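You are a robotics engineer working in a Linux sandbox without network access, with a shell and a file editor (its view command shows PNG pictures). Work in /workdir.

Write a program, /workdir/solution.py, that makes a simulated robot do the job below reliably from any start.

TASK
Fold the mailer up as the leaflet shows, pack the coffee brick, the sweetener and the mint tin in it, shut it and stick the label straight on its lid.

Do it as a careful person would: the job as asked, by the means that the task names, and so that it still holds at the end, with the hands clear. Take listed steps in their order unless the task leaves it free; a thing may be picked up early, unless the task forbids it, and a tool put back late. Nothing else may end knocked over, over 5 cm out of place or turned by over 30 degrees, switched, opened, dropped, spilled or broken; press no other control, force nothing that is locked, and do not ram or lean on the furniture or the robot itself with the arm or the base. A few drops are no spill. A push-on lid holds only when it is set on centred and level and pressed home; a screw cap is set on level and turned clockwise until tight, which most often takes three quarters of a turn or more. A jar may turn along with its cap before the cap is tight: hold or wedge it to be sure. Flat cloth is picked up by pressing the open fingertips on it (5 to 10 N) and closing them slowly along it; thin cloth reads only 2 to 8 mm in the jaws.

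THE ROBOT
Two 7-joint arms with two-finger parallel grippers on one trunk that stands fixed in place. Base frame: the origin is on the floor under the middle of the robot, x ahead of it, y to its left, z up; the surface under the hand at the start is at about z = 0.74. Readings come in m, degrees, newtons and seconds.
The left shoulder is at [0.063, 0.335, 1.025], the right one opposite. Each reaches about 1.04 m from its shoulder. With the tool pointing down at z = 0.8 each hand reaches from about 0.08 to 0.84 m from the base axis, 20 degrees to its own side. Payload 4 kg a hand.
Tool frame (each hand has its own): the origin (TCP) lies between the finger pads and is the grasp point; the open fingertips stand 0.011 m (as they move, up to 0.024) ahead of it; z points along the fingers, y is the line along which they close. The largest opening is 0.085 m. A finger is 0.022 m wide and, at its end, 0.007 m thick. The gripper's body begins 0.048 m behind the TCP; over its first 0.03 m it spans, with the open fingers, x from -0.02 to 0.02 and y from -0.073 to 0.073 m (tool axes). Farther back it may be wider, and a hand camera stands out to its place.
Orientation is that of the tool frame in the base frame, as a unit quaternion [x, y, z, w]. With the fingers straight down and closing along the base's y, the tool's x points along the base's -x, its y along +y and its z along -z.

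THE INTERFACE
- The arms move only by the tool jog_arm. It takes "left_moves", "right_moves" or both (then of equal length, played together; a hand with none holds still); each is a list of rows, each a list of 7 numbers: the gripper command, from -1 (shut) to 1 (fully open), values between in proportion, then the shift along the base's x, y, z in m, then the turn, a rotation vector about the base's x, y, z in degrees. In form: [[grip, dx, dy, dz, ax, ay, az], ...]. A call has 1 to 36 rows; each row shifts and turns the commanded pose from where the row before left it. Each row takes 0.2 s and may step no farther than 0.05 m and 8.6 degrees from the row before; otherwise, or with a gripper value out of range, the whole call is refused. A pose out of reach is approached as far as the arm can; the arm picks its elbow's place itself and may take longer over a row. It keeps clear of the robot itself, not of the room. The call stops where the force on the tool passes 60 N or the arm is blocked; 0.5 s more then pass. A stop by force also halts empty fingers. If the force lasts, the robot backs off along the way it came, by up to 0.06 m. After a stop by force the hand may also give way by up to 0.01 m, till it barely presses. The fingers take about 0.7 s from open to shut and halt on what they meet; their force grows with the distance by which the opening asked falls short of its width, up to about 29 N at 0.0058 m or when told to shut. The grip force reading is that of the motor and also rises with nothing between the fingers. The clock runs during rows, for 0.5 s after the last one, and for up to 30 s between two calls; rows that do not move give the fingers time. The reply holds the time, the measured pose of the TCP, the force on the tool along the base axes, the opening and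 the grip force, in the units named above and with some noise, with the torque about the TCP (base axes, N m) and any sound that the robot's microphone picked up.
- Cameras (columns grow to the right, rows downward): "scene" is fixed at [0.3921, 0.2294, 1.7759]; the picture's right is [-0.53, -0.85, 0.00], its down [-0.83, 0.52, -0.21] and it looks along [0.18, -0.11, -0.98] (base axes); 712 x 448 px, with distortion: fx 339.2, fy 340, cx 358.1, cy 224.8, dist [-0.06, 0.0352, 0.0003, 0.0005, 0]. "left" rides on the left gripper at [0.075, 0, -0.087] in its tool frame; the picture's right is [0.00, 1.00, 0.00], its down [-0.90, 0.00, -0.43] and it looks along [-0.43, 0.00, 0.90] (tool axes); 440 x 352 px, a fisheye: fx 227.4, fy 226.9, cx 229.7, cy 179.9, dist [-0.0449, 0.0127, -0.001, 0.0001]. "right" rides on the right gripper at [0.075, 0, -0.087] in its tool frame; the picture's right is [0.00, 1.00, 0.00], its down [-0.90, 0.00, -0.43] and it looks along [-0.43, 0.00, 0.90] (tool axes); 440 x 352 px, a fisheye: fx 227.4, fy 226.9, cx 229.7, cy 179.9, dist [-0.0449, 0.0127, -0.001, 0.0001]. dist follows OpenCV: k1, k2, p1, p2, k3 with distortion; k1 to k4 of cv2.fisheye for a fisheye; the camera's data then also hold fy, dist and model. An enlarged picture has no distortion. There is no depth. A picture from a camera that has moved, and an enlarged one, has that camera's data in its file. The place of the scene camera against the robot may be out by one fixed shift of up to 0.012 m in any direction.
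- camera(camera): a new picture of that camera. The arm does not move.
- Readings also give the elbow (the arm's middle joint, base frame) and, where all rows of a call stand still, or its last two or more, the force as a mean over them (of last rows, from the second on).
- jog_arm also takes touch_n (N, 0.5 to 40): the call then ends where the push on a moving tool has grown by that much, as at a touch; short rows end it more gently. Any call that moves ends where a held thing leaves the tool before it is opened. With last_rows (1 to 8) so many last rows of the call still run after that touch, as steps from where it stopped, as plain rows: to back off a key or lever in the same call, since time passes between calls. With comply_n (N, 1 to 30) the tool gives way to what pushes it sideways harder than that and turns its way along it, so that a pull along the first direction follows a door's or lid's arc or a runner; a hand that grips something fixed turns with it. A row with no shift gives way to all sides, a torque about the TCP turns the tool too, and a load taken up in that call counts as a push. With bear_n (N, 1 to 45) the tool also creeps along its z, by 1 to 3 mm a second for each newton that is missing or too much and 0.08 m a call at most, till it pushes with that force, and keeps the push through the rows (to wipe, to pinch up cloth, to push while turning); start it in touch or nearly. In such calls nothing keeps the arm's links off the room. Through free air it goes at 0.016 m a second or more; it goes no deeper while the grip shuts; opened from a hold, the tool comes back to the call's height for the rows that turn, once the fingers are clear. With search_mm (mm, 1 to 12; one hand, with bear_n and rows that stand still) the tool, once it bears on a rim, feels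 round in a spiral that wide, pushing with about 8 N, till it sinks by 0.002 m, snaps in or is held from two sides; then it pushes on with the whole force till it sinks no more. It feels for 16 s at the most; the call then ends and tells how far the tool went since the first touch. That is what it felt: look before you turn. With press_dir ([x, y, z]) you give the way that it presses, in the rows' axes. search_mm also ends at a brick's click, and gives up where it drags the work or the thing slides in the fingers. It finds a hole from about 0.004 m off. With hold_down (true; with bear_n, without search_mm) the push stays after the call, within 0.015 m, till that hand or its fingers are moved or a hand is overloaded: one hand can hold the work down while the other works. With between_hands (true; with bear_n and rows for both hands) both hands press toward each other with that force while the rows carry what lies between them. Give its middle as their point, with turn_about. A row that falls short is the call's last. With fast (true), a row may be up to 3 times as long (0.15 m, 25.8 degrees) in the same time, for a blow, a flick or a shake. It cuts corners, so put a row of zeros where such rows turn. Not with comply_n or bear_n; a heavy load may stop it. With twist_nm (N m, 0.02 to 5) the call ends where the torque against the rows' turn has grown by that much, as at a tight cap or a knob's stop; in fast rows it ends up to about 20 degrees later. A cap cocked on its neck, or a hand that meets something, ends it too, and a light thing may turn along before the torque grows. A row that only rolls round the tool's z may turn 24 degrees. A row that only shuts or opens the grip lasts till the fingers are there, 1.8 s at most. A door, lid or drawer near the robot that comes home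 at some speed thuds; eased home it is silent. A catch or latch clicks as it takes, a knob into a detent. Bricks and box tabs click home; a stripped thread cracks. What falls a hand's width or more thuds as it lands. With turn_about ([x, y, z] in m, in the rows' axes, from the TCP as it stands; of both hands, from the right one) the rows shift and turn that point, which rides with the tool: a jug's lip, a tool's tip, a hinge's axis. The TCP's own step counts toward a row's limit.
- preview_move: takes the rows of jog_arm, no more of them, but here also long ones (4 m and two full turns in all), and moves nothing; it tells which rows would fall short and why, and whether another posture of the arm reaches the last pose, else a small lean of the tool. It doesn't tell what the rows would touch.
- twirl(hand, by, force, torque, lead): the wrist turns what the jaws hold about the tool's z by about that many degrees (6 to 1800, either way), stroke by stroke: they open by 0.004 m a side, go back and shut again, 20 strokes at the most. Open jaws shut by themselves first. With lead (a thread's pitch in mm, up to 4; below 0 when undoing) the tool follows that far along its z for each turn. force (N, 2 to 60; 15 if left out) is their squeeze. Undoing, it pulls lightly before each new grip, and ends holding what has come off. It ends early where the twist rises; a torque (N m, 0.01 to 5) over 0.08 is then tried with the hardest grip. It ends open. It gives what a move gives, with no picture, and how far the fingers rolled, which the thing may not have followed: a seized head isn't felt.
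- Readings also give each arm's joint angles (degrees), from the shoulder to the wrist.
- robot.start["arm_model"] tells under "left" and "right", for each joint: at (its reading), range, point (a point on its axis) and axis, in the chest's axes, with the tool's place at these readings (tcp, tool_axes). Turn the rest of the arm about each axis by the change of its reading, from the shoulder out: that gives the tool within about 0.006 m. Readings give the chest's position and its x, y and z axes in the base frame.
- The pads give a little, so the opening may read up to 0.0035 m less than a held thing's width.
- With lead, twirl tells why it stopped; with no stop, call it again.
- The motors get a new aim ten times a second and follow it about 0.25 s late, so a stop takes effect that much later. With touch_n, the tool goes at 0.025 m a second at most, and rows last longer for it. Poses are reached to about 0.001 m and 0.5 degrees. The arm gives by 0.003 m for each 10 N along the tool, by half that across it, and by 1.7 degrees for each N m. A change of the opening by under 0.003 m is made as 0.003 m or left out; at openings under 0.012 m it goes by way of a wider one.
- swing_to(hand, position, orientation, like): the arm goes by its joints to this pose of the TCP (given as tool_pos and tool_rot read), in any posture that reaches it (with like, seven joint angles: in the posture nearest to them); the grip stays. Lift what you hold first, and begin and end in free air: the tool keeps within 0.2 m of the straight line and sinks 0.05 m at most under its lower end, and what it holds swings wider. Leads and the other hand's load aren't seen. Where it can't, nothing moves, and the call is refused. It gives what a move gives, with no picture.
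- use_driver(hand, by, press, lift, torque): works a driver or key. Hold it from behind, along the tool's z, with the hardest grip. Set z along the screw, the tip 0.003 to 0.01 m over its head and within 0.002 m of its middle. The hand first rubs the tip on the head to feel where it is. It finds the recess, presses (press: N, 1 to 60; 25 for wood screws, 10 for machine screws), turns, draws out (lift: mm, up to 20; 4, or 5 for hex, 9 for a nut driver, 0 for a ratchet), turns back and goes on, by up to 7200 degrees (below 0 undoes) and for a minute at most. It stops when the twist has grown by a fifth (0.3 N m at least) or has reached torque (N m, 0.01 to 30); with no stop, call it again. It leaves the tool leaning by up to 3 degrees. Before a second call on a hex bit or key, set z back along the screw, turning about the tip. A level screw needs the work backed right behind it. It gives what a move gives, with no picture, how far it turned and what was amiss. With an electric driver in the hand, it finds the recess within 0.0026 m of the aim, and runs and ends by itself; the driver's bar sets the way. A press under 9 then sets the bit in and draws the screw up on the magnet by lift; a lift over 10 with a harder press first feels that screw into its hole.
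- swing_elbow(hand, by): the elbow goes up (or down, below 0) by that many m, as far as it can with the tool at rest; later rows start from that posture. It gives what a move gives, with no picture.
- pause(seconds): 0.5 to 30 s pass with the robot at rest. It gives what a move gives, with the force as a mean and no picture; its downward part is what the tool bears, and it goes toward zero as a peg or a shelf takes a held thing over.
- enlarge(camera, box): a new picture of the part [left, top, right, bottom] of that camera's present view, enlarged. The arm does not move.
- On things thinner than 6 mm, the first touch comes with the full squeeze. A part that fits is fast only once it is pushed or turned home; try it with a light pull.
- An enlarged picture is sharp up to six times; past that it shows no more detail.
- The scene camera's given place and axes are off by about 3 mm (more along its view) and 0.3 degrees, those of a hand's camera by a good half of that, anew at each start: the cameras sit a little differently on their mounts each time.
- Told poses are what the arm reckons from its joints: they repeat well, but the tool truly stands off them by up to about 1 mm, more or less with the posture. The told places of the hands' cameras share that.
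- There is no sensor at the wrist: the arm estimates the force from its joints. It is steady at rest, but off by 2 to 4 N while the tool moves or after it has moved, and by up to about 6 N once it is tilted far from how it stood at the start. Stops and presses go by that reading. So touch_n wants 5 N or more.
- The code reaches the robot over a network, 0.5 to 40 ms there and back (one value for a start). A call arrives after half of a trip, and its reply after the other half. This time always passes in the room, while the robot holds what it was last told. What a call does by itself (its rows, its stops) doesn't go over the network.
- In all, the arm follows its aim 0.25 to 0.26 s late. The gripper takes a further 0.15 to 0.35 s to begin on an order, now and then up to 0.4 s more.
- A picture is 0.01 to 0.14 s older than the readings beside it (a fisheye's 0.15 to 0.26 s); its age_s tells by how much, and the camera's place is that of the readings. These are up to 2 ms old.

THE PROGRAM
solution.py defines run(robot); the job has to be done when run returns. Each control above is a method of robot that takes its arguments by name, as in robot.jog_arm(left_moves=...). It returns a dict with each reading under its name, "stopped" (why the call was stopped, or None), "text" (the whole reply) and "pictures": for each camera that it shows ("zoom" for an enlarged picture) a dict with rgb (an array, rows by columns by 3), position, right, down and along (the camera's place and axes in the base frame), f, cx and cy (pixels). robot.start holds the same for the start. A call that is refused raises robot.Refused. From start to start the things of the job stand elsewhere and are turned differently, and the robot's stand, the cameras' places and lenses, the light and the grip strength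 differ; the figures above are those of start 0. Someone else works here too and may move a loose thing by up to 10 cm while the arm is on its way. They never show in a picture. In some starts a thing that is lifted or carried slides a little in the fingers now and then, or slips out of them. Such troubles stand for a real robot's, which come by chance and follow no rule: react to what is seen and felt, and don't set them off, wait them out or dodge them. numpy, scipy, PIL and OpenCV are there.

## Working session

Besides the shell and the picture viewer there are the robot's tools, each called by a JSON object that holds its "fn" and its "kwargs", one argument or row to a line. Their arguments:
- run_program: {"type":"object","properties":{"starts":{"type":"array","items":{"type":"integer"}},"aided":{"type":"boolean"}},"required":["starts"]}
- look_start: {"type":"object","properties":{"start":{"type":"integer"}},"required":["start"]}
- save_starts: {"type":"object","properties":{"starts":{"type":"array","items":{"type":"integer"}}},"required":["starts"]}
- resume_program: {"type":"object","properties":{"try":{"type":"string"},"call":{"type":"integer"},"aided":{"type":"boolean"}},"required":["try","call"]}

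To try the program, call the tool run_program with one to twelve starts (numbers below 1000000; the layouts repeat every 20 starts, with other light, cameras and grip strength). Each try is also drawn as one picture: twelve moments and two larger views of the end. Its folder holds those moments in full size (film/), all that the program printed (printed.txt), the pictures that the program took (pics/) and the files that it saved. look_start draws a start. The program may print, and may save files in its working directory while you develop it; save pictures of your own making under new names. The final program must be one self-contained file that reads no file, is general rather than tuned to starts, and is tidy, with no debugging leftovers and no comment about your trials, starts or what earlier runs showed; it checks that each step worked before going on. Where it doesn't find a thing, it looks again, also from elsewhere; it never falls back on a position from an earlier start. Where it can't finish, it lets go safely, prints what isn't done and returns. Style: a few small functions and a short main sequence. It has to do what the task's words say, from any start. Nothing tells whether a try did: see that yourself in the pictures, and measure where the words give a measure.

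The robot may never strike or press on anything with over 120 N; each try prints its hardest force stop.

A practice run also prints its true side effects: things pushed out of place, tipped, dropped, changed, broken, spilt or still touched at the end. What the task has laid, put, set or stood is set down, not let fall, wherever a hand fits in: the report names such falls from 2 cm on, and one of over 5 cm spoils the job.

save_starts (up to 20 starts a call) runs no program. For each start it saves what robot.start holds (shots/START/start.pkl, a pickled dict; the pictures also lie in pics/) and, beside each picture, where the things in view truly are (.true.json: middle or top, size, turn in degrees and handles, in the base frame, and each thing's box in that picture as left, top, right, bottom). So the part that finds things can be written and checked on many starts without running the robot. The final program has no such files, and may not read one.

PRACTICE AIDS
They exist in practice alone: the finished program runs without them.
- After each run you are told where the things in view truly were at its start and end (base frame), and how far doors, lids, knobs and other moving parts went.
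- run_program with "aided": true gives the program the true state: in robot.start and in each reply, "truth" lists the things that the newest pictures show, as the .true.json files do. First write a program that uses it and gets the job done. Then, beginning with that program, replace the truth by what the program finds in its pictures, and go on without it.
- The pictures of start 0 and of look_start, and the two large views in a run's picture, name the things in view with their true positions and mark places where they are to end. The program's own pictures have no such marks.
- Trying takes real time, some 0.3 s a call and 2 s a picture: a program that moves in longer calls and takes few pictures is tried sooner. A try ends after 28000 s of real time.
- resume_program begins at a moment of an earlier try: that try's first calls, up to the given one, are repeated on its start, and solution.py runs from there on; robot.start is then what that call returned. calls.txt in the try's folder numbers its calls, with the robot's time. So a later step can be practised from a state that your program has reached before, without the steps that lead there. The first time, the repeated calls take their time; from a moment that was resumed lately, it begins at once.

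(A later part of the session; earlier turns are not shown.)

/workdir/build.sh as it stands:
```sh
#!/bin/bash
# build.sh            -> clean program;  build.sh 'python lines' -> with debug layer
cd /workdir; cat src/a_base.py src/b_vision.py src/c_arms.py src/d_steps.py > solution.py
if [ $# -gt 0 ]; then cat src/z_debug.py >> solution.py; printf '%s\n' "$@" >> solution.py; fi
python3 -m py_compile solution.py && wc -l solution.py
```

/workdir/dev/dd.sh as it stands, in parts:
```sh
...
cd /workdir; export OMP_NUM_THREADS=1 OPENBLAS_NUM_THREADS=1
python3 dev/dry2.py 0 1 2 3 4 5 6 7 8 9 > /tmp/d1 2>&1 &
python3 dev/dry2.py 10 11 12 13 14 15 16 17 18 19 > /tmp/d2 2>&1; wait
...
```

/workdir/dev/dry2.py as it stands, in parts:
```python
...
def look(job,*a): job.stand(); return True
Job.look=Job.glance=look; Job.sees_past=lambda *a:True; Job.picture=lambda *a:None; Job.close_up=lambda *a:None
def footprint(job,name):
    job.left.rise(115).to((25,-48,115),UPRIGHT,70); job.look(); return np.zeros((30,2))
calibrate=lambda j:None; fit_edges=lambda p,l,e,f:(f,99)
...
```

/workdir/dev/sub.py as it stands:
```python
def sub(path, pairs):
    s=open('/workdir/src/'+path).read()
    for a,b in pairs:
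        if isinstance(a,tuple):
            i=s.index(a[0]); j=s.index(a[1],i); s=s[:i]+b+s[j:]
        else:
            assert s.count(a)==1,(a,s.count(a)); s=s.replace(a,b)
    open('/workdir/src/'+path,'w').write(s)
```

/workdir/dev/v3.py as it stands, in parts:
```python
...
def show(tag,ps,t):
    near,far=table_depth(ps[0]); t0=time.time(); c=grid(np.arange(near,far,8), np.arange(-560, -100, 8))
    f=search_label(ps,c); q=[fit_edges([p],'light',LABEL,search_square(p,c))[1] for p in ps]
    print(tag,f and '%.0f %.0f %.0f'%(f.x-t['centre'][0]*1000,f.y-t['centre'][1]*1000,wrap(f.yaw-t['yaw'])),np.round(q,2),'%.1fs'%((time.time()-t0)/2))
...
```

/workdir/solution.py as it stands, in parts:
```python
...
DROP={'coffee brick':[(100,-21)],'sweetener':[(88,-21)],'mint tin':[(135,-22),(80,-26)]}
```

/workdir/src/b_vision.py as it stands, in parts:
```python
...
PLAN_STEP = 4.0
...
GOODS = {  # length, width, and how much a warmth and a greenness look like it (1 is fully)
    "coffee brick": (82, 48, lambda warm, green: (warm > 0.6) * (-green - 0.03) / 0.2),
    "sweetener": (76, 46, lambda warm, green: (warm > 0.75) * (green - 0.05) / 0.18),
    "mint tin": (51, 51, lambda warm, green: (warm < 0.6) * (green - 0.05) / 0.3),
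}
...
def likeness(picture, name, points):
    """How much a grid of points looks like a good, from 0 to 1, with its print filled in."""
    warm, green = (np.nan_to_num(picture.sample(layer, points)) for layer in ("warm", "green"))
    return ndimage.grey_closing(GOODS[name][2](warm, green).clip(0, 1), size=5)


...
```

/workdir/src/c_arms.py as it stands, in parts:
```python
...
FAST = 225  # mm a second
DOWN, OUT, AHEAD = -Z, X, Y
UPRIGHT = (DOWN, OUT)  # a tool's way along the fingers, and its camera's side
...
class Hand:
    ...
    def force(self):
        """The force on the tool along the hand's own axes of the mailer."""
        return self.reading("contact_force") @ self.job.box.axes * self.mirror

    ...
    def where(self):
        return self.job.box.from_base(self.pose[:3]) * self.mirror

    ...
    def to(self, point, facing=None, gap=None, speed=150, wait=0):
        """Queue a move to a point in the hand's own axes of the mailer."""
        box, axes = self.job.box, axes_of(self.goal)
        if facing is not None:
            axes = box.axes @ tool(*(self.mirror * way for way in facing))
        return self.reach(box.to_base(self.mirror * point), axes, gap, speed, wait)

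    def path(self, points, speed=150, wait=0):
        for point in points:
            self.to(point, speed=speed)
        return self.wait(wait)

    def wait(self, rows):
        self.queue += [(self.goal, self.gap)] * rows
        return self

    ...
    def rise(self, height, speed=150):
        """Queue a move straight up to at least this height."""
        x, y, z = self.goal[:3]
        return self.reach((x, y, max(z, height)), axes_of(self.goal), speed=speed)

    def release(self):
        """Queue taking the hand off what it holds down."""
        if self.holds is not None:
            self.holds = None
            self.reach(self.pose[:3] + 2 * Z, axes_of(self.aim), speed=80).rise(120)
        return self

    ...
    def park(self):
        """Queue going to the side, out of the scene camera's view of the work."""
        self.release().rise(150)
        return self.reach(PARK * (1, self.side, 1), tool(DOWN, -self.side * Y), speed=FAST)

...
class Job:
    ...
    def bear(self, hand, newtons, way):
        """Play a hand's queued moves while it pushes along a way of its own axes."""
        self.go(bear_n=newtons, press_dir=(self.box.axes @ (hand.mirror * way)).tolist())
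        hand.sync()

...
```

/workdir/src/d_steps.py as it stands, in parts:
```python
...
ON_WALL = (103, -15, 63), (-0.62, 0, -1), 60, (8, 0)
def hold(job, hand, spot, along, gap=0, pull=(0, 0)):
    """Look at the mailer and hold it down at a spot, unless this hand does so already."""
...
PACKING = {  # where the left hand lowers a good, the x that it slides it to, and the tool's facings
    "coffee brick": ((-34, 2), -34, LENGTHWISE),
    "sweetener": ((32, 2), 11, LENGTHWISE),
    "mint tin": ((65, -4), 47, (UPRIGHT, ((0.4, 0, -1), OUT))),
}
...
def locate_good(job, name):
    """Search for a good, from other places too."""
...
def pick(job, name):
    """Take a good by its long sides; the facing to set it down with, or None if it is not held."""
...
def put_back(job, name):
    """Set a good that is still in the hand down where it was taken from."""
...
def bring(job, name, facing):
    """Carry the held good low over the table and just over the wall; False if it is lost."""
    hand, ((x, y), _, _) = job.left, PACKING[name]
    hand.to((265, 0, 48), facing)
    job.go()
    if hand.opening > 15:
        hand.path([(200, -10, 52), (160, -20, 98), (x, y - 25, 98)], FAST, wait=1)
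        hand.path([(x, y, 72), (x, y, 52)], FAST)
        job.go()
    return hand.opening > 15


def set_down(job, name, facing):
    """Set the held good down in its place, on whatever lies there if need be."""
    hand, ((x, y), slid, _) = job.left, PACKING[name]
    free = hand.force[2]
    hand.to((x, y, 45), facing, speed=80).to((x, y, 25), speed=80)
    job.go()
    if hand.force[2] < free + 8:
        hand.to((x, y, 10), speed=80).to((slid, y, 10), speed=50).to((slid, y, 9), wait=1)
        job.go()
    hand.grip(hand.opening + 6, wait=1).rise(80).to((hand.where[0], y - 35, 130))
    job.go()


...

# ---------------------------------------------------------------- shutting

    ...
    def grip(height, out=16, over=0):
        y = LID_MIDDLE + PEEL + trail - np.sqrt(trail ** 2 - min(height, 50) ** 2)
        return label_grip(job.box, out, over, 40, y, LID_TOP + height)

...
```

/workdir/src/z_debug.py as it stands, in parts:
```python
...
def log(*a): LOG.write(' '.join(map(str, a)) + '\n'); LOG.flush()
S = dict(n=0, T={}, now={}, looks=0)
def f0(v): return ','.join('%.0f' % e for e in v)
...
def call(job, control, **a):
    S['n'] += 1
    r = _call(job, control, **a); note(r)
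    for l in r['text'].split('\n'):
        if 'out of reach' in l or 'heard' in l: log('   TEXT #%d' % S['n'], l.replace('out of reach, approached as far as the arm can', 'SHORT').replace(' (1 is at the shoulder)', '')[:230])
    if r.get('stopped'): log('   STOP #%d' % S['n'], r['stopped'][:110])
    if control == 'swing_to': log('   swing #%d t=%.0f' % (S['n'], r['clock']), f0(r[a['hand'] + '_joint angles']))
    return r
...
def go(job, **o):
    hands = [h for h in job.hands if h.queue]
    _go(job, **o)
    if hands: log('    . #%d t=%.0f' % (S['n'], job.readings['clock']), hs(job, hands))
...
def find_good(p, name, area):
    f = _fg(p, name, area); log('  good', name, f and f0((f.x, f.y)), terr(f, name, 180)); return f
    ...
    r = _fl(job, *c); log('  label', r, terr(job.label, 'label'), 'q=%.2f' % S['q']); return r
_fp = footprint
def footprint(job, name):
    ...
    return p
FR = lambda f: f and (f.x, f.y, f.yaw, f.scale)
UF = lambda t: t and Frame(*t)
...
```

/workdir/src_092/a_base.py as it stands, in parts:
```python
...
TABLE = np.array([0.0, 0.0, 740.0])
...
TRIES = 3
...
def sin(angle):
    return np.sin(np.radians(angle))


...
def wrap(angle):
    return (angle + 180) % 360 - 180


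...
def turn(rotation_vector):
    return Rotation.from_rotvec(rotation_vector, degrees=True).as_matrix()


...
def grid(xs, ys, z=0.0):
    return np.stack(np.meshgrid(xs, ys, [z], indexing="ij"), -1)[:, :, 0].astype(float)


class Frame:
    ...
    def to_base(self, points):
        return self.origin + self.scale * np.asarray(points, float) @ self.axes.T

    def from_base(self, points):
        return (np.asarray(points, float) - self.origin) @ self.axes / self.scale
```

```bash
cd /workdir; cat runs/095_start47/log.txt | grep -v "SHORT: row 1$\|swing\|  \. #[0-9]* t=[0-9]* r\|l 2[4-6],-4[789]\|,29[01] e\|,27[01] e" | sed 's/ j[-0-9,]*//g; s/ | r .*//; s/ [lr]wt=[0-9]*//g; s/ [lr][io]w=[0-9]*//g; s/the force on the tool changed.*/touch/' | cut -c1-130
```

```text
== 19 pack coffee brick #164 t=396
    . #165 t=400 l 280,-39,146 e0,1,-4 F-1,-1,-1 o80.0
  look1 #169 t=403 480,-20,-87 err 1.7,0.6,-0.3 q=1.25 bw=90 fw=91 tf=22
  good coffee brick 430,337 err 2.5,1.9,-1.0
  good sweetener 660,264 err -9.5,4.4,-2.0
    . #172 t=410 l 359,-34,130 e0,-1,-0 F-2,-0,-1 o80.0
  good coffee brick 429,335 err 1.0,0.4,1.0
    . #174 t=415 l 358,-35,48 e-0,-1,0 F-1,0,-1 o48.0
    . #175 t=422 l 99,-21,98 e-1,-0,0 F-1,-0,-0 o70.1
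  test drop coffee brick 100 -21
    . #176 t=426 l -35,1,53 e-1,-1,1 F-1,0,0 o0.0
  FAILED
   MOVED coffee brick 428,335,751 -> 452,77,823 -177.0 2
  look2 #185 t=442 480,-21,-87 err 1.7,-0.4,-0.0 q=1.39 rfe=90
== 19 pack coffee brick #185 t=442
  look3 #189 t=444 480,-21,-87 err 2.0,-0.2,-0.3 q=1.32 fw=91 tf=22
  look4 #194 t=448 481,-21,-88 err 3.1,-0.4,-0.6 q=1.07 bw=90 fw=91 rfe=90 tf=22
  footprint #194 coffee brick 442 64,-69 88,-6 112,60 box err 3.1,-0.4,-0.6 true 100,-25,83 -177.0 2
    . #195 t=452 l 81,-6,80 e0,-0,-0 F-1,-1,-1 o0.0
   STOP #196 stopped in row 2 (left hand): touch
    . #197 t=456 l 51,-6,85 e-0,0,-0 F-2,-1,-1 o0.0
   MOVED coffee brick 452,77,823 -> 454,27,767 -180.0 90
  look5 #201 t=458 481,-21,-88 err 3.1,-0.4,-0.5 q=1.50 bw=90 fw=91 rfe=90 tf=22
  footprint #201 coffee brick 195 28,-64 44,-20 64,24 box err 3.1,-0.4,-0.5 true 49,-25,27 -180.0 90
    . #202 t=462 l 51,-19,80 e-1,1,-0 F-2,-1,-1 o0.0
   STOP #203 stopped in row 2 (left hand): touch
    . #204 t=467 l 21,-19,84 e1,1,-1 F1,-1,-2 o0.0
  look6 #208 t=468 481,-22,-88 err 2.9,-0.6,-0.5 q=1.50 bw=90 fw=91 rfe=90 tf=22
  footprint #208 coffee brick 200 28,-64 44,-20 60,24 box err 2.9,-0.6,-0.5 true 47,-25,27 -180.0 90
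    . #209 t=473 l 49,-21,80 e1,-1,-0 F0,-1,-0 o0.0
   STOP #210 stopped in row 2 (left hand): touch
    . #211 t=477 l 19,-20,85 e-1,0,-0 F-1,-2,-0 o0.0
  look7 #215 t=479 481,-22,-88 err 3.1,-0.5,-0.6 q=1.50 bw=90 fw=91 rfe=90 tf=22
  footprint #215 coffee brick 202 24,-64 40,-20 60,28 box err 3.1,-0.5,-0.6 true 45,-25,27 -180.0 90
    . #216 t=483 l 39,-33,79 e-1,-1,-1 F-0,-1,0 o0.0
   STOP #217 stopped in row 2 (left hand): touch
    . #218 t=487 l 39,-10,85 e0,1,0 F-1,0,-0 o0.0
   MOVED coffee brick 454,22,767 -> 483,28,767 176.0 90
  look8 #223 t=490 505,-18,-91 err 1.5,-0.8,-0.3 q=1.18 bw=90 fw=91 rfe=90 tf=20
  footprint #223 coffee brick 184 24,-56 40,-12 56,32 box err 1.5,-0.8,-0.3 true 45,-24,27 176.0 90
  good coffee brick 492,23 err 9.4,-5.4,17.0
    . #224 t=494 l 40,-13,60 e-1,1,-0 F0,-0,0 o60.0
    . #225 t=497 l 40,-13,9 e-0,1,-0 F-3,-0,-0 o60.0
    . #226 t=499 l 39,-13,45 e-1,1,0 F-1,-1,0 o23.2
    . #227 t=501 l -35,2,25 e-1,0,0 F-0,0,-1 o23.2
    . #228 t=502 l -35,3,9 e-1,1,0 F-2,-0,-0 o23.2
    . #229 t=505 l -35,-33,130 e0,0,0 F0,-0,0 o28.8
   MOVED coffee brick 483,28,767 -> 498,-52,767 179.0 90
  look9 #233 t=508 505,-16,-92 err 2.4,-0.7,-0.7 q=1.61 bw=90 fw=90 rfe=90 tf=20
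  footprint #233 coffee brick 256 -68,-44 -40,-8 -16,24 box err 2.4,-0.7,-0.7 true -37,-6,27 179.0 90
== 20 pack sweetener #233 t=508
  look10 #237 t=511 505,-15,-92 err 1.9,-0.3,-0.6 q=1.21 fw=90 tf=20
  good sweetener 664,263 err -6.5,2.9,-3.0
    . #240 t=518 l 282,151,130 e-0,-0,-0 F-0,-1,-0 o80.4
  good sweetener 670,259 err -0.5,-1.1,0.0
    . #243 t=526 l 278,157,47 e-1,-0,-1 F-0,0,0 o45.1
    . #244 t=530 l 87,-21,98 e-1,-0,-0 F-0,-0,1 o70.1
  test drop sweetener 88 -21
    . #245 t=533 l 31,2,51 e-1,-0,-1 F-2,1,1 o0.0
  FAILED
   MOVED sweetener 670,260,750 -> 481,25,753 177.0 180
  look11 #254 t=548 505,-16,-91 err 1.5,0.2,-0.2 q=1.00
== 20 pack sweetener #254 t=548
  look12 #258 t=551 505,-15,-92 err 1.8,0.7,-0.5 q=1.14 fw=90 tf=20
  look13 #263 t=555 506,-16,-92 err 2.6,0.2,-0.8 q=1.71 bw=90 fw=90 rfe=90 tf=20
  footprint #263 sweetener 239 16,-60 40,-24 64,12 box err 2.6,0.2,-0.8 true 40,-26,13 177.0 180
    . #264 t=559 l 42,-35,81 e2,1,1 F-0,-1,0 o0.0
   STOP #265 stopped in row 3 (left hand): touch
    . #266 t=565 l 41,-12,85 e-1,1,-0 F0,0,-0 o0.0
   MOVED coffee brick 498,-52,767 -> 514,-48,767 173.0 90
   MOVED sweetener 481,25,753 -> 505,31,753 171.0 180
  look14 #270 t=568 525,-13,-98 err 1.1,-0.8,-0.6 q=1.43 bw=90 fw=90 rfe=90 tf=19
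  footprint #270 sweetener 220 18,-56 40,-20 64,12 box err 1.1,-0.8,-0.6 true 41,-26,13 171.0 180
    . #271 t=572 l 40,-32,80 e-0,0,-0 F-2,-0,-1 o0.0
   STOP #272 stopped in row 3 (left hand): touch
    . #273 t=578 l 40,-10,84 e0,-1,-1 F0,-1,-0 o0.0
   MOVED coffee brick 514,-48,767 -> 531,-45,767 166.0 90
   MOVED sweetener 505,31,753 -> 530,35,753 165.0 180
  look15 #277 t=581 546,-11,-104 err 1.8,-0.5,-0.7 q=1.54 bw=89 fw=90 tf=18
  footprint #277 sweetener 220 18,-56 40,-20 64,12 box err 1.8,-0.5,-0.7 true 40,-26,13 165.0 180
    . #278 t=586 l 40,-32,79 e0,-0,-1 F-2,-2,-1 o0.0
   STOP #279 stopped in row 3 (left hand): touch
    . #280 t=591 l 40,-10,85 e-0,-0,-0 F-0,-1,-1 o0.0
   MOVED coffee brick 531,-45,767 -> 549,-44,767 161.0 90
   MOVED sweetener 530,35,753 -> 555,35,753 160.0 180
  look16 #284 t=594 566,-12,-108 err 1.4,-0.5,-0.5 q=1.57 bw=89 fw=90 tf=17
  footprint #284 sweetener 220 18,-56 40,-20 64,12 box err 1.4,-0.5,-0.5 true 40,-26,13 160.0 180
    . #285 t=598 l 40,-32,80 e0,-0,-0 F-1,-0,0 o0.0
   STOP #286 stopped in row 3 (left hand): touch
    . #287 t=603 l 41,-10,85 e-0,0,0 F-1,-1,-2 o0.0
   MOVED coffee brick 549,-44,767 -> 564,-45,767 155.0 90
   MOVED sweetener 555,35,753 -> 578,33,753 155.0 180
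  look17 #291 t=606 585,-14,-114 err 1.3,-0.6,-0.0 q=1.64 bw=89 fw=90 tf=17
  footprint #291 sweetener 226 16,-56 40,-20 64,12 box err 1.3,-0.6,-0.0 true 40,-26,13 155.0 180
    . #292 t=610 l 40,-32,80 e-0,0,-0 F-0,-0,0 o0.0
   STOP #293 stopped in row 3 (left hand): touch
    . #294 t=616 l 40,-10,85 e1,0,0 F-0,-0,-0 o0.0
   MOVED coffee brick 564,-45,767 -> 580,-46,767 149.0 90
   MOVED sweetener 578,33,753 -> 602,30,753 149.0 180
  look18 #299 t=620 604,-18,-120 err 0.2,-0.8,0.3 q=1.50 bw=89 fw=90 tf=17
  footprint #299 sweetener 225 16,-56 40,-20 64,12 box err 0.2,-0.8,0.3 true 40,-26,13 149.0 180
    . #300 t=624 l 40,-32,80 e-0,-0,0 F-0,0,-2 o0.0
   STOP #301 stopped in row 3 (left hand): touch
    . #302 t=629 l 40,-11,85 e-0,1,0 F-3,-1,0 o0.0
  good sweetener 605,27 err 3.1,-3.1,1.0
    . #303 t=631 l 38,-21,60 e-1,0,0 F-1,-1,0 o58.3
   STOP #304 stopped in row 2 (left hand): touch
   STOP #305 stopped in row 4 (left hand): the held thing left the tool; the commanded pose is now the measured one
    . #306 t=636 l 38,-21,44 e-0,-1,-1 F-2,2,1 o0.0
   MOVED coffee brick 580,-46,767 -> 579,-78,767 147.0 90
   MOVED sweetener 602,30,753 -> 604,-2,753 147.0 180
  look19 #312 t=641 605,-49,-122 err 0.7,0.0,0.0 q=1.64 bw=90 fw=91 tf=17
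  footprint #312 sweetener 245 16,-60 40,-24 64,12 box err 0.7,0.0,0.0 true 39,-25,13 147.0 180
    . #313 t=646 l 41,-36,81 e1,0,1 F-1,1,0 o0.0
   STOP #314 stopped in row 3 (left hand): touch
    . #315 t=651 l 41,-14,85 e0,0,0 F-0,-1,-1 o0.0
   MOVED sweetener 604,-2,753 -> 623,-8,753 142.0 180
  look20 #319 t=654 621,-54,-127 err 0.6,-0.3,-0.3 q=1.54 bw=89 fw=91 tf=16
  footprint #319 sweetener 237 16,-60 40,-24 64,12 box err 0.6,-0.3,-0.3 true 38,-26,13 142.0 180
    . #320 t=658 l 41,-36,80 e1,0,-0 F-2,0,-1 o0.0
   STOP #321 stopped in row 3 (left hand): touch
    . #322 t=663 l 41,-13,85 e0,0,0 F-1,-1,0 o0.0
   MOVED sweetener 623,-8,753 -> 642,-15,753 137.0 180
  look21 #326 t=666 636,-60,-132 err 1.2,0.6,-0.0 q=1.57 bw=89 fw=91 rfe=90 tf=16
  footprint #326 sweetener 226 16,-60 40,-24 60,12 box err 1.2,0.6,-0.0 true 38,-26,13 137.0 180
    . #327 t=670 l 40,-36,80 e0,-0,0 F-1,0,-1 o0.0
   STOP #328 stopped in row 3 (left hand): touch
    . #329 t=676 l 41,-14,85 e-0,-0,0 F-2,-2,-0 o0.0
   MOVED sweetener 642,-15,753 -> 659,-23,753 133.0 180
  look22 #333 t=679 650,-68,-137 err 1.0,0.9,0.1 q=1.50 bw=89 fw=91 rfe=90 tf=16
  footprint #333 sweetener 227 16,-60 36,-24 60,12 box err 1.0,0.9,0.1 true 37,-27,13 133.0 180
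    . #334 t=683 l 36,-37,79 e0,-1,-1 F-2,-1,1 o0.0
   STOP #335 stopped in row 3 (left hand): touch
    . #336 t=689 l 36,-14,85 e-0,0,-0 F-1,1,-0 o0.0
    . #337 t=692 l 23,-48,115 e-2,-0,-0 F-1,-0,1 o70.8
   MOVED sweetener 659,-23,753 -> 673,-33,753 130.0 180
  look23 #341 t=693 662,-77,-140 err 1.7,0.5,0.1 q=1.54 bw=89 fw=91 tf=16
  footprint #341 sweetener 227 16,-60 40,-24 60,12 box err 1.7,0.5,0.1 true 37,-27,13 130.0 180
    . #342 t=697 l 39,-36,80 e-1,-0,-0 F-2,1,-2 o0.0
   STOP #343 stopped in row 3 (left hand): touch
    . #344 t=702 l 39,-15,85 e-0,-1,-0 F-1,0,-1 o0.0
   TEXT #345 left hand SHORT: row 1 (row 1:oint 4 at its end; short by 0.02 m and 0.0 degrees)
   MOVED sweetener 673,-33,753 -> 686,-41,753 126.0 180
  look24 #350 t=709 672,-85,-144 err 0.6,-0.3,-0.1 q=1.00 bw=89 fw=91 rfe=90 tf=16
  footprint #350 sweetener 226 16,-60 38,-24 60,12 box err 0.6,-0.3,-0.1 true 38,-27,13 126.0 180
    . #351 t=714 l 38,-35,81 e0,1,1 F-1,-0,-2 o0.0
   STOP #352 stopped in row 3 (left hand): touch
   TEXT #353 left hand SHORT: row 4 (row 4:oint 4 at its end; short by 0.007 m and 0.0 degrees)
   TEXT #354 left hand SHORT: row 1 (row 1:oint 4 at its end; short by 0.006 m and 1.0 degrees)
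   TEXT #355 left hand SHORT: row 1 (row 1:oint 4 at its end; short by 0.016 m and 1.0 degrees)
   TEXT #356 left hand SHORT: row 1 (row 1:oint 4 at its end; short by 0.029 m and 1.0 degrees)
   TEXT #357 left hand SHORT: row 1 (row 1:oint 4 at its end; short by 0.013 m and 1.0 degrees)
   TEXT #358 left hand SHORT: row 1 (row 1:oint 4 at its end; short by 0.031 m and 1.0 degrees)
    . #358 t=725 l 37,-19,55 e-0,0,0 F-2,-1,0 o0.0
== 21 pack mint tin #358 t=725
   TEXT #359 left hand SHORT: row 2 (row 2:oint 4 at its end; short by 0.025 m and 0.0 degrees)
   TEXT #360 left hand SHORT: row 1 (row 1:oint 4 at its end; short by 0.009 m and 0.0 degrees)
   TEXT #361 left hand SHORT: row 1 (row 1:oint 4 at its end; short by 0.024 m and 1.0 degrees)
   TEXT #362 left hand SHORT: row 1 (row 1:oint 4 at its end; short by 0.014 m and 3.0 degrees)
   TEXT #363 left hand SHORT: row 1 (row 1:oint 4 at its end; short by 0.028 m and 6.0 degrees)
   TEXT #364 left hand SHORT: row 1 (row 1:oint 4 at its end; short by 0.02 m and 6.0 degrees)
   TEXT #365 left hand SHORT: row 1 (row 1:oint 4 at its end; short by 0.018 m and 5.0 degrees)
   TEXT #366 left hand SHORT: row 1 (row 1:oint 4 at its end; short by 0.017 m and 5.0 degrees)
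   TEXT #367 left hand SHORT: row 1 (row 1:oint 4 at its end; short by 0.015 m and 5.0 degrees)
  look25 #367 t=737 672,-85,-144 err 0.6,-0.3,-0.1 q=1.00 
   TEXT #368 left hand SHORT: row 5 (row 5:oint 4 at its end; short by 0.02 m and 0.0 degrees)
   TEXT #369 left hand SHORT: row 1 (row 1:oint 4 at its end; short by 0.03 m and 1.0 degrees)
   TEXT #370 left hand SHORT: row 1 (row 1:oint 4 at its end; short by 0.013 m and 1.0 degrees)
   TEXT #371 left hand SHORT: row 1 (row 1:oint 4 at its end; short by 0.033 m and 1.0 degrees)
   TEXT #372 left hand SHORT: row 1 (row 1:oint 4 at its end; short by 0.018 m and 1.0 degrees)
   TEXT #373 left hand SHORT: row 1 (row 1:oint 4 at its end; short by 0.04 m and 1.0 degrees)
   TEXT #374 left hand SHORT: row 1 (row 1:oint 4 at its end; short by 0.025 m and 1.0 degrees)
   TEXT #375 left hand SHORT: row 1 (row 1:oint 4 at its end; short by 0.023 m and 1.0 degrees)
   TEXT #376 left hand SHORT: row 1 (row 1:oint 4 at its end; short by 0.022 m and 1.0 degrees)
    . #378 t=756 l 52,-537,269 e-1,-0,-1 F-1,2,0 o80.8
  look26 #384 t=764 677,-89,-146 err 0.7,0.2,0.1 q=1.50
== 21 pack mint tin #384 t=764
   TEXT #385 left hand SHORT: row 11 (row 11:oint 4 at its end; short by 0.035 m and 3.0 degrees)
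   TEXT #386 left hand SHORT: row 1 (row 1:oint 4 at its end; short by 0.038 m and 3.0 degrees)
   TEXT #387 left hand SHORT: row 1 (row 1:oint 4 at its end; short by 0.037 m and 3.0 degrees)
   TEXT #388 left hand SHORT: row 1 (row 1:oint 4 at its end; short by 0.036 m and 3.0 degrees)
   TEXT #389 left hand SHORT: row 1 (row 1:oint 4 at its end; short by 0.035 m and 3.0 degrees)
   TEXT #390 left hand SHORT: row 1 (row 1:oint 4 at its end; short by 0.034 m and 3.0 degrees)
   TEXT #391 left hand SHORT: row 1 (row 1:oint 4 at its end; short by 0.034 m and 3.0 degrees)
   TEXT #392 left hand SHORT: row 1 (row 1:oint 4 at its end; short by 0.033 m and 3.0 degrees)
   TEXT #393 left hand SHORT: row 1 (row 1:oint 4 at its end; short by 0.032 m and 3.0 degrees)
  look27 #393 t=776 677,-89,-146 err 0.7,0.2,0.1 q=1.50 
   TEXT #394 left hand SHORT: row 4 (row 4:oint 4 at its end; short by 0.01 m and 0.0 degrees)
   TEXT #395 left hand SHORT: row 1 (row 1:oint 4 at its end; short by 0.02 m and 1.0 degrees)
   TEXT #396 left hand SHORT: row 1 (row 1:oint 4 at its end; short by 0.034 m and 1.0 degrees)
   TEXT #397 left hand SHORT: row 1 (row 1:oint 4 at its end; short by 0.018 m and 1.0 degrees)
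   TEXT #398 left hand SHORT: row 1 (row 1:oint 4 at its end; short by 0.041 m and 1.0 degrees)
   TEXT #399 left hand SHORT: row 1 (row 1:oint 4 at its end; short by 0.026 m and 1.0 degrees)
   TEXT #400 left hand SHORT: row 1 (row 1:oint 4 at its end; short by 0.024 m and 1.0 degrees)
   TEXT #401 left hand SHORT: row 1 (row 1:oint 4 at its end; short by 0.022 m and 1.0 degrees)
   TEXT #402 left hand SHORT: row 1 (row 1:oint 4 at its end; short by 0.021 m and 1.0 degrees)
  look28 #410 t=792 677,-89,-146 err 0.8,0.2,0.2 q=1.50
== 21 pack mint tin #410 t=792
   TEXT #411 left hand SHORT: row 11 (row 11:oint 4 at its end; short by 0.038 m and 4.0 degrees)
   TEXT #412 left hand SHORT: row 1 (row 1:oint 4 at its end; short by 0.039 m and 4.0 degrees)
   TEXT #413 left hand SHORT: row 1 (row 1:oint 4 at its end; short by 0.039 m and 4.0 degrees)
   TEXT #414 left hand SHORT: row 1 (row 1:oint 4 at its end; short by 0.038 m and 4.0 degrees)
   TEXT #415 left hand SHORT: row 1 (row 1:oint 4 at its end; short by 0.037 m and 4.0 degrees)
   TEXT #416 left hand SHORT: row 1 (row 1:oint 4 at its end; short by 0.037 m and 3.0 degrees)
   TEXT #417 left hand SHORT: row 1 (row 1:oint 4 at its end; short by 0.035 m and 3.0 degrees)
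   TEXT #418 left hand SHORT: row 1 (row 1:oint 4 at its end; short by 0.034 m and 3.0 degrees)
   TEXT #419 left hand SHORT: row 1 (row 1:oint 4 at its end; short by 0.034 m and 3.0 degrees)
  look29 #419 t=804 677,-89,-146 err 0.8,0.2,0.2 q=1.50 
   TEXT #420 left hand SHORT: row 4 (row 4:oint 4 at its end; short by 0.01 m and 0.0 degrees)
   TEXT #421 left hand SHORT: row 1 (row 1:oint 4 at its end; short by 0.02 m and 1.0 degrees)
   TEXT #422 left hand SHORT: row 1 (row 1:oint 4 at its end; short by 0.033 m and 1.0 degrees)
   TEXT #423 left hand SHORT: row 1 (row 1:oint 4 at its end; short by 0.021 m and 1.0 degrees)
   TEXT #424 left hand SHORT: row 1 (row 1:oint 4 at its end; short by 0.019 m and 1.0 degrees)
   TEXT #425 left hand SHORT: row 1 (row 1:oint 4 at its end; short by 0.039 m and 1.0 degrees)
   TEXT #426 left hand SHORT: row 1 (row 1:oint 4 at its end; short by 0.025 m and 1.0 degrees)
   TEXT #427 left hand SHORT: row 1 (row 1:oint 4 at its end; short by 0.023 m and 1.0 degrees)
   TEXT #428 left hand SHORT: row 1 (row 1:oint 4 at its end; short by 0.022 m and 1.0 degrees)
  look30 #436 t=821 677,-89,-146 err 0.9,0.2,0.2 q=1.50
== 21 pack mint tin #436 t=821
   TEXT #437 left hand SHORT: row 11 (row 11:oint 4 at its end; short by 0.037 m and 3.0 degrees)
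   TEXT #438 left hand SHORT: row 1 (row 1:oint 4 at its end; short by 0.039 m and 4.0 degrees)
   TEXT #439 left hand SHORT: row 1 (row 1:oint 4 at its end; short by 0.038 m and 4.0 degrees)
   TEXT #440 left hand SHORT: row 1 (row 1:oint 4 at its end; short by 0.037 m and 3.0 degrees)
   TEXT #441 left hand SHORT: row 1 (row 1:oint 4 at its end; short by 0.036 m and 3.0 degrees)
   TEXT #442 left hand SHORT: row 1 (row 1:oint 4 at its end; short by 0.036 m and 3.0 degrees)
   TEXT #443 left hand SHORT: row 1 (row 1:oint 4 at its end; short by 0.035 m and 3.0 degrees)
   TEXT #444 left hand SHORT: row 1 (row 1:oint 4 at its end; short by 0.034 m and 3.0 degrees)
   TEXT #445 left hand SHORT: row 1 (row 1:oint 4 at its end; short by 0.033 m and 3.0 degrees)
  look31 #445 t=832 677,-89,-146 err 0.9,0.2,0.2 q=1.50 
   TEXT #446 left hand SHORT: row 4 (row 4:oint 4 at its end; short by 0.01 m and 0.0 degrees)
   TEXT #447 left hand SHORT: row 1 (row 1:oint 4 at its end; short by 0.02 m and 0.0 degrees)
   TEXT #448 left hand SHORT: row 1 (row 1:oint 4 at its end; short by 0.033 m and 1.0 degrees)
   TEXT #449 left hand SHORT: row 1 (row 1:oint 4 at its end; short by 0.018 m and 1.0 degrees)
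   TEXT #450 left hand SHORT: row 1 (row 1:oint 4 at its end; short by 0.041 m and 1.0 degrees)
   TEXT #451 left hand SHORT: row 1 (row 1:oint 4 at its end; short by 0.025 m and 1.0 degrees)
   TEXT #452 left hand SHORT: row 1 (row 1:oint 4 at its end; short by 0.023 m and 1.0 degrees)
   TEXT #453 left hand SHORT: row 1 (row 1:oint 4 at its end; short by 0.022 m and 1.0 degrees)
   TEXT #454 left hand SHORT: row 1 (row 1:oint 4 at its end; short by 0.021 m and 1.0 degrees)
  look32 #462 t=848 677,-89,-146 err 0.7,0.1,0.2 q=1.46
== 21 pack mint tin #462 t=848
   TEXT #463 left hand SHORT: row 11 (row 11:oint 4 at its end; short by 0.037 m and 3.0 degrees)
   TEXT #464 left hand SHORT: row 1 (row 1:oint 4 at its end; short by 0.038 m and 4.0 degrees)
   TEXT #465 left hand SHORT: row 1 (row 1:oint 4 at its end; short by 0.038 m and 4.0 degrees)
   TEXT #466 left hand SHORT: row 1 (row 1:oint 4 at its end; short by 0.037 m and 4.0 degrees)
   TEXT #467 left hand SHORT: row 1 (row 1:oint 4 at its end; short by 0.036 m and 3.0 degrees)
   TEXT #468 left hand SHORT: row 1 (row 1:oint 4 at its end; short by 0.035 m and 3.0 degrees)
   TEXT #469 left hand SHORT: row 1 (row 1:oint 4 at its end; short by 0.034 m and 3.0 degrees)
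   TEXT #470 left hand SHORT: row 1 (row 1:oint 4 at its end; short by 0.034 m and 3.0 degrees)
   TEXT #471 left hand SHORT: row 1 (row 1:oint 4 at its end; short by 0.033 m and 3.0 degrees)
  look33 #471 t=860 677,-89,-146 err 0.7,0.1,0.2 q=1.46 
   TEXT #472 left hand SHORT: row 4 (row 4:oint 4 at its end; short by 0.01 m and 0.0 degrees)
   TEXT #473 left hand SHORT: row 1 (row 1:oint 4 at its end; short by 0.019 m and 1.0 degrees)
   TEXT #474 left hand SHORT: row 1 (row 1:oint 4 at its end; short by 0.033 m and 1.0 degrees)
   TEXT #475 left hand SHORT: row 1 (row 1:oint 4 at its end; short by 0.021 m and 1.0 degrees)
   TEXT #476 left hand SHORT: row 1 (row 1:oint 4 at its end; short by 0.019 m and 1.0 degrees)
   TEXT #477 left hand SHORT: row 1 (row 1:oint 4 at its end; short by 0.039 m and 1.0 degrees)
   TEXT #478 left hand SHORT: row 1 (row 1:oint 4 at its end; short by 0.025 m and 1.0 degrees)
   TEXT #479 left hand SHORT: row 1 (row 1:oint 4 at its end; short by 0.023 m and 1.0 degrees)
   TEXT #480 left hand SHORT: row 1 (row 1:oint 4 at its end; short by 0.022 m and 1.0 degrees)
    . #482 t=873 l 36,-542,269 e1,1,-1 F0,1,-1 o80.8
  look34 #488 t=877 677,-89,-146 err 0.8,0.2,0.2 q=1.50
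== 21 pack mint tin #488 t=877
UNFINISHED debug tries
```

```bash
cd /workdir && python3 - <<'E'
exec(open('dev/sub.py').read())
sub('d_steps.py',[
("""        hand.path([(200, -10, 52), (160, -20, 98), (x, y - 25, 98)], FAST, wait=1)""",
"""        hand.path([(200, -10, 52), (160, -14, 98), (x, y - 16, 98)], FAST, wait=1)"""),
(("def set_down(job","# ---------------------------------------------------------------- shutting"),'''def set_down(job, name, facing, off_centre=0):
    """Set the held good down in its place, on whatever lies there if need be."""
    hand, ((x, y), slid, _) = job.left, PACKING[name]
    free, y = hand.force[2], y + off_centre / 2
    hand.to((x, y, 45), facing, speed=80).to((x, y, 25), speed=80)
    job.go()
    if hand.force[2] < free + 8:
        hand.to((x, y, 10), speed=80).to((slid, y, 10), speed=50).to((slid, y, 9), wait=1)
        job.go()
    hand.grip(hand.opening + 6, wait=1).rise(80).to((hand.where[0], y - 35, 115))
    job.go()


def sight(job, name):
    """Look from over the left wall: the left hand's x and y of a good, endless if it does not show."""
    points = grid(np.arange(-96, 210, PLAN_STEP), np.arange(-100, 64, PLAN_STEP), 22)
    job.left.rise(115).to((25, -48, 115), UPRIGHT, 70)
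    job.look()
    plan = likeness(job.pictures[1], name, job.box.to_base(points * job.left.mirror))
    seen = points[ndimage.grey_opening(plan, size=3) > 0.5, :2]
    return np.median(seen, 0) if len(seen) > 25 else (np.inf, 0)


def draw(job, x, y, shift):
    """Come in over the left wall, lay the shut fingertips on what lies at a point, and draw it along."""
    hand = job.left.to((150, y, 115), gap=0)
    hold(job, job.right, *ON_WALL)
    hand.to((150, y, 80)).to((x, y, 80), speed=60, wait=1)
    job.go()
    hand.to((x, y, 12))
    with contextlib.suppress(Blocked):
        job.go(touch_n=6)
    hand.wait(2).to(hand.where + shift, speed=30, wait=1)
    job.bear(hand, 8, DOWN)


def fell_in(job, name):
    """Whether a lost good is in the box; in it or beside it, it is drawn to where the fingers fit."""
    (place_x, place_y), _, _ = PACKING[name]
    length, width, _ = GOODS[name]
    x, y = sight(job, name)
    for _ in range(TRIES):
        if 108 < x < 160:
            draw(job, max(x, 119), max(y, -45), (185 - x) * X)
        elif x <= 108 and (x > max(42, place_x + 3) or y < -10 - (length - width) / 2):
            draw(job, min(x, 81), max(y, -45), (max(25, place_x - 5) - x, place_y - y, 0))
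        else:
            break
        x, y = sight(job, name)
    job.right.park()
    return x <= 108


def reseat(job, name):
    """Take up a good that has fallen into the box and set it in its place, if the fingers fit round it."""
    hand, (length, width, _), facing = job.left, GOODS[name], PACKING[name][2][0]
    floor = job.box.to_base(grid(np.arange(-70, 71, 10), np.arange(-40, 41, 10)))
    if (good := find_good(job.pictures[1:2], name, floor)) is None:
        return
    spin = wrap(2 * (good.yaw - job.box.yaw - 90)) / 2 if length > width else 0
    if abs(spin) > 35:
        return
    x, y, _ = job.box.from_base(good.origin) * hand.mirror
    forward = max(0, -8 - y)
    x, y = x + forward * sin(spin), y + forward
    hand.to((x, y - 30, 115), [turn(-spin * Z) @ way for way in facing], width + 12).to((x, y, 60))
    job.go()
    hand.to((x, y, 9))
    with contextlib.suppress(Blocked):
        job.go(touch_n=10)
    hand.grip(0).rise(45, 100)
    job.go()
    if hand.opening > 15:
        set_down(job, name, facing, forward)


def pack(job, name):
    """Put a good in the box, beside those that are in."""
    job.right.park()
    job.left.release().rise(115).to((280, -40, 150), UPRIGHT, 80, FAST)
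    job.look()
    if name in job.lifted and fell_in(job, name):
        reseat(job, name)
    else:
        locate_good(job, name)
        try:
            if not (facing := pick(job, name)):
                return False
            job.lifted.add(name)
            if not bring(job, name, facing):
                return False
            set_down(job, name, facing)
        except Blocked:
            put_back(job, name)
            raise
    if abs(sight(job, name)[0]) > 72:
        return False
    job.packed.add(name)
    del job.goods[name]
    return True


'''),
])
sub('z_debug.py',[
(("_fp = footprint","FR = lambda f:"),'''_fp = sight
def sight(job, name):
    p = _fp(job, name); t = S['T'].get(name)
    log('  sight #%d' % S['n'], name, f0(p), *(['true', f0(job.box.from_base(np.multiply(t['centre'], 1000) - TABLE) * job.left.mirror), t['yaw'], t['tilt']] if t else []))
    return p
'''),
("        if 'out of reach' in l or 'heard' in l: log(","        if ('out of reach' in l and not l.endswith('row 1')) or 'heard' in l: log("),
])
s=open('dev/dry2.py').read()
s=s.replace("def footprint(job,name):","def sight(job,name):").replace("return np.zeros((30,2))","return 0,0")
open('dev/dry2.py','w').write(s)
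E
grep -m2 "SHORT: row 1$" runs/092_start54/log.txt
cat > dev/drop.py <<'E'
_bring = bring
def bring(job, name, facing):
    if not DROP.get(name): return _bring(job, name, facing)
    x, y = DROP[name].pop(0); hand = job.left
    hand.to((265, 0, 48), facing).path([(200, -10, 52), (160, -14, 98), (x, y, 98)], FAST).wait(1).grip(70)
    job.go(); log('  test drop', name, x, y)
    hand.grip(0).to((x, y, 120)); job.go()
    return False
E
cat > sq.sh <<'E'
#!/bin/bash
# short log of a run
grep -v "SHORT: row 1$\|swing\|  \. #\|  good\|sees True" runs/$1/log.txt | sed 's/ j[-0-9,]*//g; s/ [lr]wt=[0-9]*//g; s/ [lr][io]w=[0-9]*//g; s/ [lr][bf]e=[-0-9]*//g; s/ [bf]w=[0-9]*//g; s/stopped in //; s/the force on the tool changed.*/touch/' | cut -c1-${2:-110} | head -${3:-70}
E
chmod +x sq.sh; ./build.sh "RESUME,FIRST,LAST='/workdir/runs/092_start47/state%02d.pkl',19,21" "DEBUG_TRIES=2" "$(cat dev/drop.py)" "DROP={'coffee brick':[(62,-18)],'sweetener':[(135,-14),(88,-22)],'mint tin':[(80,-26)]}"
```

```text
   TEXT #42 right hand SHORT: row 1
   TEXT #60 right hand SHORT: row 1
1635 solution.py
```

{"fn": "resume_program", "kwargs": {
  "try": "092_start47",
  "call": 164,
  "aided": true
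}}

```text
start 47: the program ran to its end; ended at 651 s after 173 calls; force stops 0; side effects: parcel sweetener was dropped, not set down; sweetener was let fall 7 cm into its place; picture: runs/096_start47/film.png
truly, at the start (base frame, m): mailer middle [0.43, 0.059, 0.741], turned -118.0 degrees; coffee brick middle [0.428, 0.335, 0.751], turned -3.0 degrees; mailer inside top [0.433, 0.057, 0.743], turned -118.0 degrees; sweetener middle [0.67, 0.26, 0.75], turned 130.0 degrees; mint tin middle [0.305, 0.292, 0.75], turned -102.0 degrees; label middle [0.606, -0.357, 0.815], turned -65.0 degrees; mailer right lid wing middle [0.551, -0.141, 0.741], turned to 0.0 degrees (shut 90.0, open 0.0); mailer right back ear middle [0.456, -0.103, 0.741], turned to 0.0 degrees (shut 90.0, open 0.0); mailer lid middle [0.606, -0.036, 0.741], turned to -0.0 degrees (shut 90.0, open 0.0); mailer back wall middle [0.519, 0.011, 0.741], turned to -0.0 degrees (shut 90.0, open 0.0); mailer tuck flap middle [0.691, -0.082, 0.741], turned to -0.0 degrees (shut 90.0, open 0.0); mailer right outer wall middle [0.364, -0.063, 0.741], turned to 0.0 degrees (shut 90.0, open 0.0); mailer right wall top middle [0.346, -0.096, 0.741], turned to 0.0 degrees (shut 90.0, open 0.0); mailer right inner wall middle [0.329, -0.129, 0.741], turned to 0.0 degrees (shut 90.0, open 0.0); label feeder middle [0.638, -0.343, 0.777], turned -65.0 degrees; mailer left front ear middle [0.404, 0.221, 0.741], turned to -0.0 degrees (shut 90.0, open 0.0)
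truly, at the end (base frame, m): mailer middle [0.482, -0.018, 0.741], turned -87.0 degrees; coffee brick middle [0.488, -0.052, 0.754], turned -172.0 degrees; mailer inside top [0.486, -0.018, 0.743], turned -87.0 degrees; sweetener middle [0.471, 0.022, 0.753], turned -172.0 degrees; mint tin middle [0.305, 0.292, 0.75], turned -102.0 degrees; label middle [0.606, -0.357, 0.815], turned -65.0 degrees; purple coffee capsule middle [0.395, -0.47, 0.762], turned -90.0 degrees; green coffee capsule middle [0.48, -0.47, 0.762], turned -23.0 degrees; green coffee capsule middle [0.395, -0.555, 0.762], turned 71.0 degrees; purple coffee capsule middle [0.48, -0.555, 0.762], turned 4.0 degrees; mailer right lid wing middle [0.557, -0.132, 0.877], turned to 0.1 degrees (shut 90.0, open 0.0); mailer left lid wing middle [0.545, 0.104, 0.876], turned to -1.2 degrees (shut 90.0, open 0.0); label feeder middle [0.638, -0.343, 0.777], turned -65.0 degrees; mailer right wall top middle [0.487, -0.118, 0.811], turned to 90.1 degrees (shut 90.0, open 0.0); mailer right outer wall middle [0.487, -0.121, 0.776], turned to 89.6 degrees (shut 90.0, open 0.0); pod tier middle [0.61, -0.5, 0.755], turned -90.0 degrees
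truly, parts that move: mailer right lid wing turns from 90 (shut) to 0 (open) degrees: 0 at the start, 0 to 0.1 on the way, 0.1 at the end; mailer right back ear turns from 90 (shut) to 0 (open) degrees: 0 at the start, 0 to 89.6 on the way, 89.6 at the end; mailer lid turns from 90 (shut) to 0 (open) degrees: -0 at the start, -1.5 to -0 on the way, -1.3 at the end; mailer back wall turns from 90 (shut) to 0 (open) degrees: -0 at the start, -0 to 90.7 on the way, 89.3 at the end; mailer tuck flap turns from 90 (shut) to 0 (open) degrees: -0 at the start, -0 to 22.9 on the way, 14.4 at the end; mailer right outer wall turns from 90 (shut) to 0 (open) degrees: 0 at the start, 0 to 90.4 on the way, 89.6 at the end; mailer right wall top turns from 90 (shut) to 0 (open) degrees: 0 at the start, 0 to 91.8 on the way, 90.1 at the end; mailer right inner wall turns from 90 (shut) to 0 (open) degrees: 0 at the start, 0 to 89.3 on the way, 89.3 at the end
```

```bash
cd /workdir; ./sq.sh 096_start47 110 80
```

```text
== 19 pack coffee brick #164 t=396
  look1 #169 t=403 481,-21,-87 err 1.8,0.4,-0.1 q=1.21 tf=23
  test drop coffee brick 62 -18
  FAILED
   MOVED coffee brick 428,335,751 -> 458,39,754 -175.0 0
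  look2 #185 t=440 481,-21,-87 err 1.7,-0.3,0.2 q=1.14
== 19 pack coffee brick #185 t=440
  look3 #189 t=442 481,-21,-87 err 2.0,0.0,-0.0 q=1.14 tf=23
  look4 #194 t=446 482,-22,-87 err 3.1,-0.6,-0.3 q=1.46 tf=23
  sight #194 coffee brick 56,-20 true 62,-21,14 -175.0 0
  look5 #199 t=450 481,-21,-87 err 2.2,-0.0,-0.2 q=1.89 tf=23
   STOP #204 row 3 (left hand): touch
  BLOCKED the hold on the mailer is lost l 25,3,26 e-0,2,0 F2,-1,9 o0.0 | r 102,-15,67 e0,0,0 F5,0,6 o58.8
   MOVED coffee brick 458,39,754 -> 483,9,754 -175.0 0
  look6 #214 t=478 481,-20,-87 err 1.0,-0.3,0.1 q=2.04
== 19 pack coffee brick #214 t=478
  look7 #218 t=480 481,-20,-87 err 1.5,-0.1,-0.1 q=2.25 tf=16
  look8 #223 t=484 482,-20,-87 err 1.7,-0.5,-0.1 q=1.68 tf=16
  sight #223 coffee brick 28,-4 true 29,3,14 -175.0 0
   MOVED coffee brick 483,9,754 -> 485,-56,754 -172.0 0
  look9 #233 t=502 481,-22,-87 err 2.2,-0.4,0.2 q=1.82 tf=16
  sight #233 coffee brick -28,-2 true -34,2,14 -172.0 0
== 20 pack sweetener #233 t=502
  look10 #237 t=505 481,-22,-87 err 1.9,0.0,0.2 q=2.21 tf=16
   TEXT #244 heard: thud
  test drop sweetener 135 -14
  FAILED
   MOVED sweetener 670,260,750 -> 459,111,750 -179.0 0
  look11 #254 t=540 481,-23,-87 err 1.6,-0.7,0.5 q=1.79
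== 20 pack sweetener #254 t=540
  look12 #258 t=542 481,-22,-87 err 1.6,-0.3,0.4 q=1.93 tf=16
  look13 #263 t=546 481,-23,-87 err 2.2,-0.7,0.3 q=1.46 tf=16
  sight #263 sweetener 128,-12 true 135,-15,10 -179.0 0
  look14 #268 t=550 481,-23,-87 err 2.0,-1.3,-0.1 q=1.61 tf=16
   STOP #273 row 3 (left hand): touch
  BLOCKED the hold on the mailer is lost l 184,-11,21 e-2,2,-0 F-2,0,7 o0.0 | r 103,-15,65 e0,-0,-0 F3,-0,4 o6
   MOVED sweetener 459,111,750 -> 458,166,750 -179.0 0
  look15 #283 t=579 483,-19,-86 err 1.9,-0.3,0.7 q=2.21
== 20 pack sweetener #283 t=579
  look16 #287 t=581 483,-19,-87 err 2.0,0.1,0.4 q=2.07 tf=16
  look17 #292 t=585 483,-19,-86 err 2.4,-0.3,0.5 q=1.82 tf=16
  sight #292 sweetener 168,-10 true 187,-14,10 -179.0 0
  test drop sweetener 88 -22
  FAILED
   MOVED sweetener 458,166,750 -> 455,53,766 -177.0 90
  look18 #308 t=612 483,-19,-86 err 2.0,-0.3,0.8 q=2.25
== 20 pack sweetener #308 t=612
  look19 #312 t=614 483,-19,-87 err 1.9,0.2,0.4 q=2.32 tf=16
  look20 #317 t=618 483,-19,-87 err 2.4,-0.2,0.5 q=1.64 tf=16
  sight #317 sweetener 72,-18 true 74,-24,26 -177.0 90
  look21 #322 t=622 483,-19,-87 err 2.1,0.5,0.1 q=1.82 tf=16
   STOP #327 row 2 (left hand): touch
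  BLOCKED the hold on the mailer is lost l 27,2,42 e-0,1,-7 F-0,-1,-0 o0.0 | r 103,-15,66 e-0,0,-0 F6,-3,4 o59
   MOVED sweetener 455,53,766 -> 471,22,753 -172.0 180
  look22 #337 t=650 483,-18,-87 err 0.7,-0.2,0.3 q=2.07
== 20 pack sweetener #337 t=650
UNFINISHED debug tries
```

```bash
cd /workdir && python3 - <<'E'
exec(open('dev/sub.py').read())
sub('d_steps.py',[
(('    hand = job.left.to((150, y, 115), gap=0)','def fell_in'),'''    hand = job.left
    hand.to((150, y, 115), gap=0).to((150, y, 80)).to((x, y, 80), speed=60, wait=1)
    job.go()
    hand.to((x, y, 12))
    with contextlib.suppress(Blocked):
        job.go(touch_n=6)
    hold(job, job.right, *ON_WALL)
    hand.wait(2).to(hand.where + shift, speed=30, wait=1)
    job.bear(hand, 8, DOWN)
    job.right.park()


'''),
("""        x, y = sight(job, name)
    job.right.park()
""","""        x, y = sight(job, name)
"""),
])
E
./build.sh "RESUME,FIRST,LAST='/workdir/runs/092_start47/state%02d.pkl',19,99" "DEBUG_TRIES=2" "$(cat dev/drop.py)" "DROP={'sweetener':[(88,-22)],'mint tin':[(76,-26)]}"
```

```text
1635 solution.py
```

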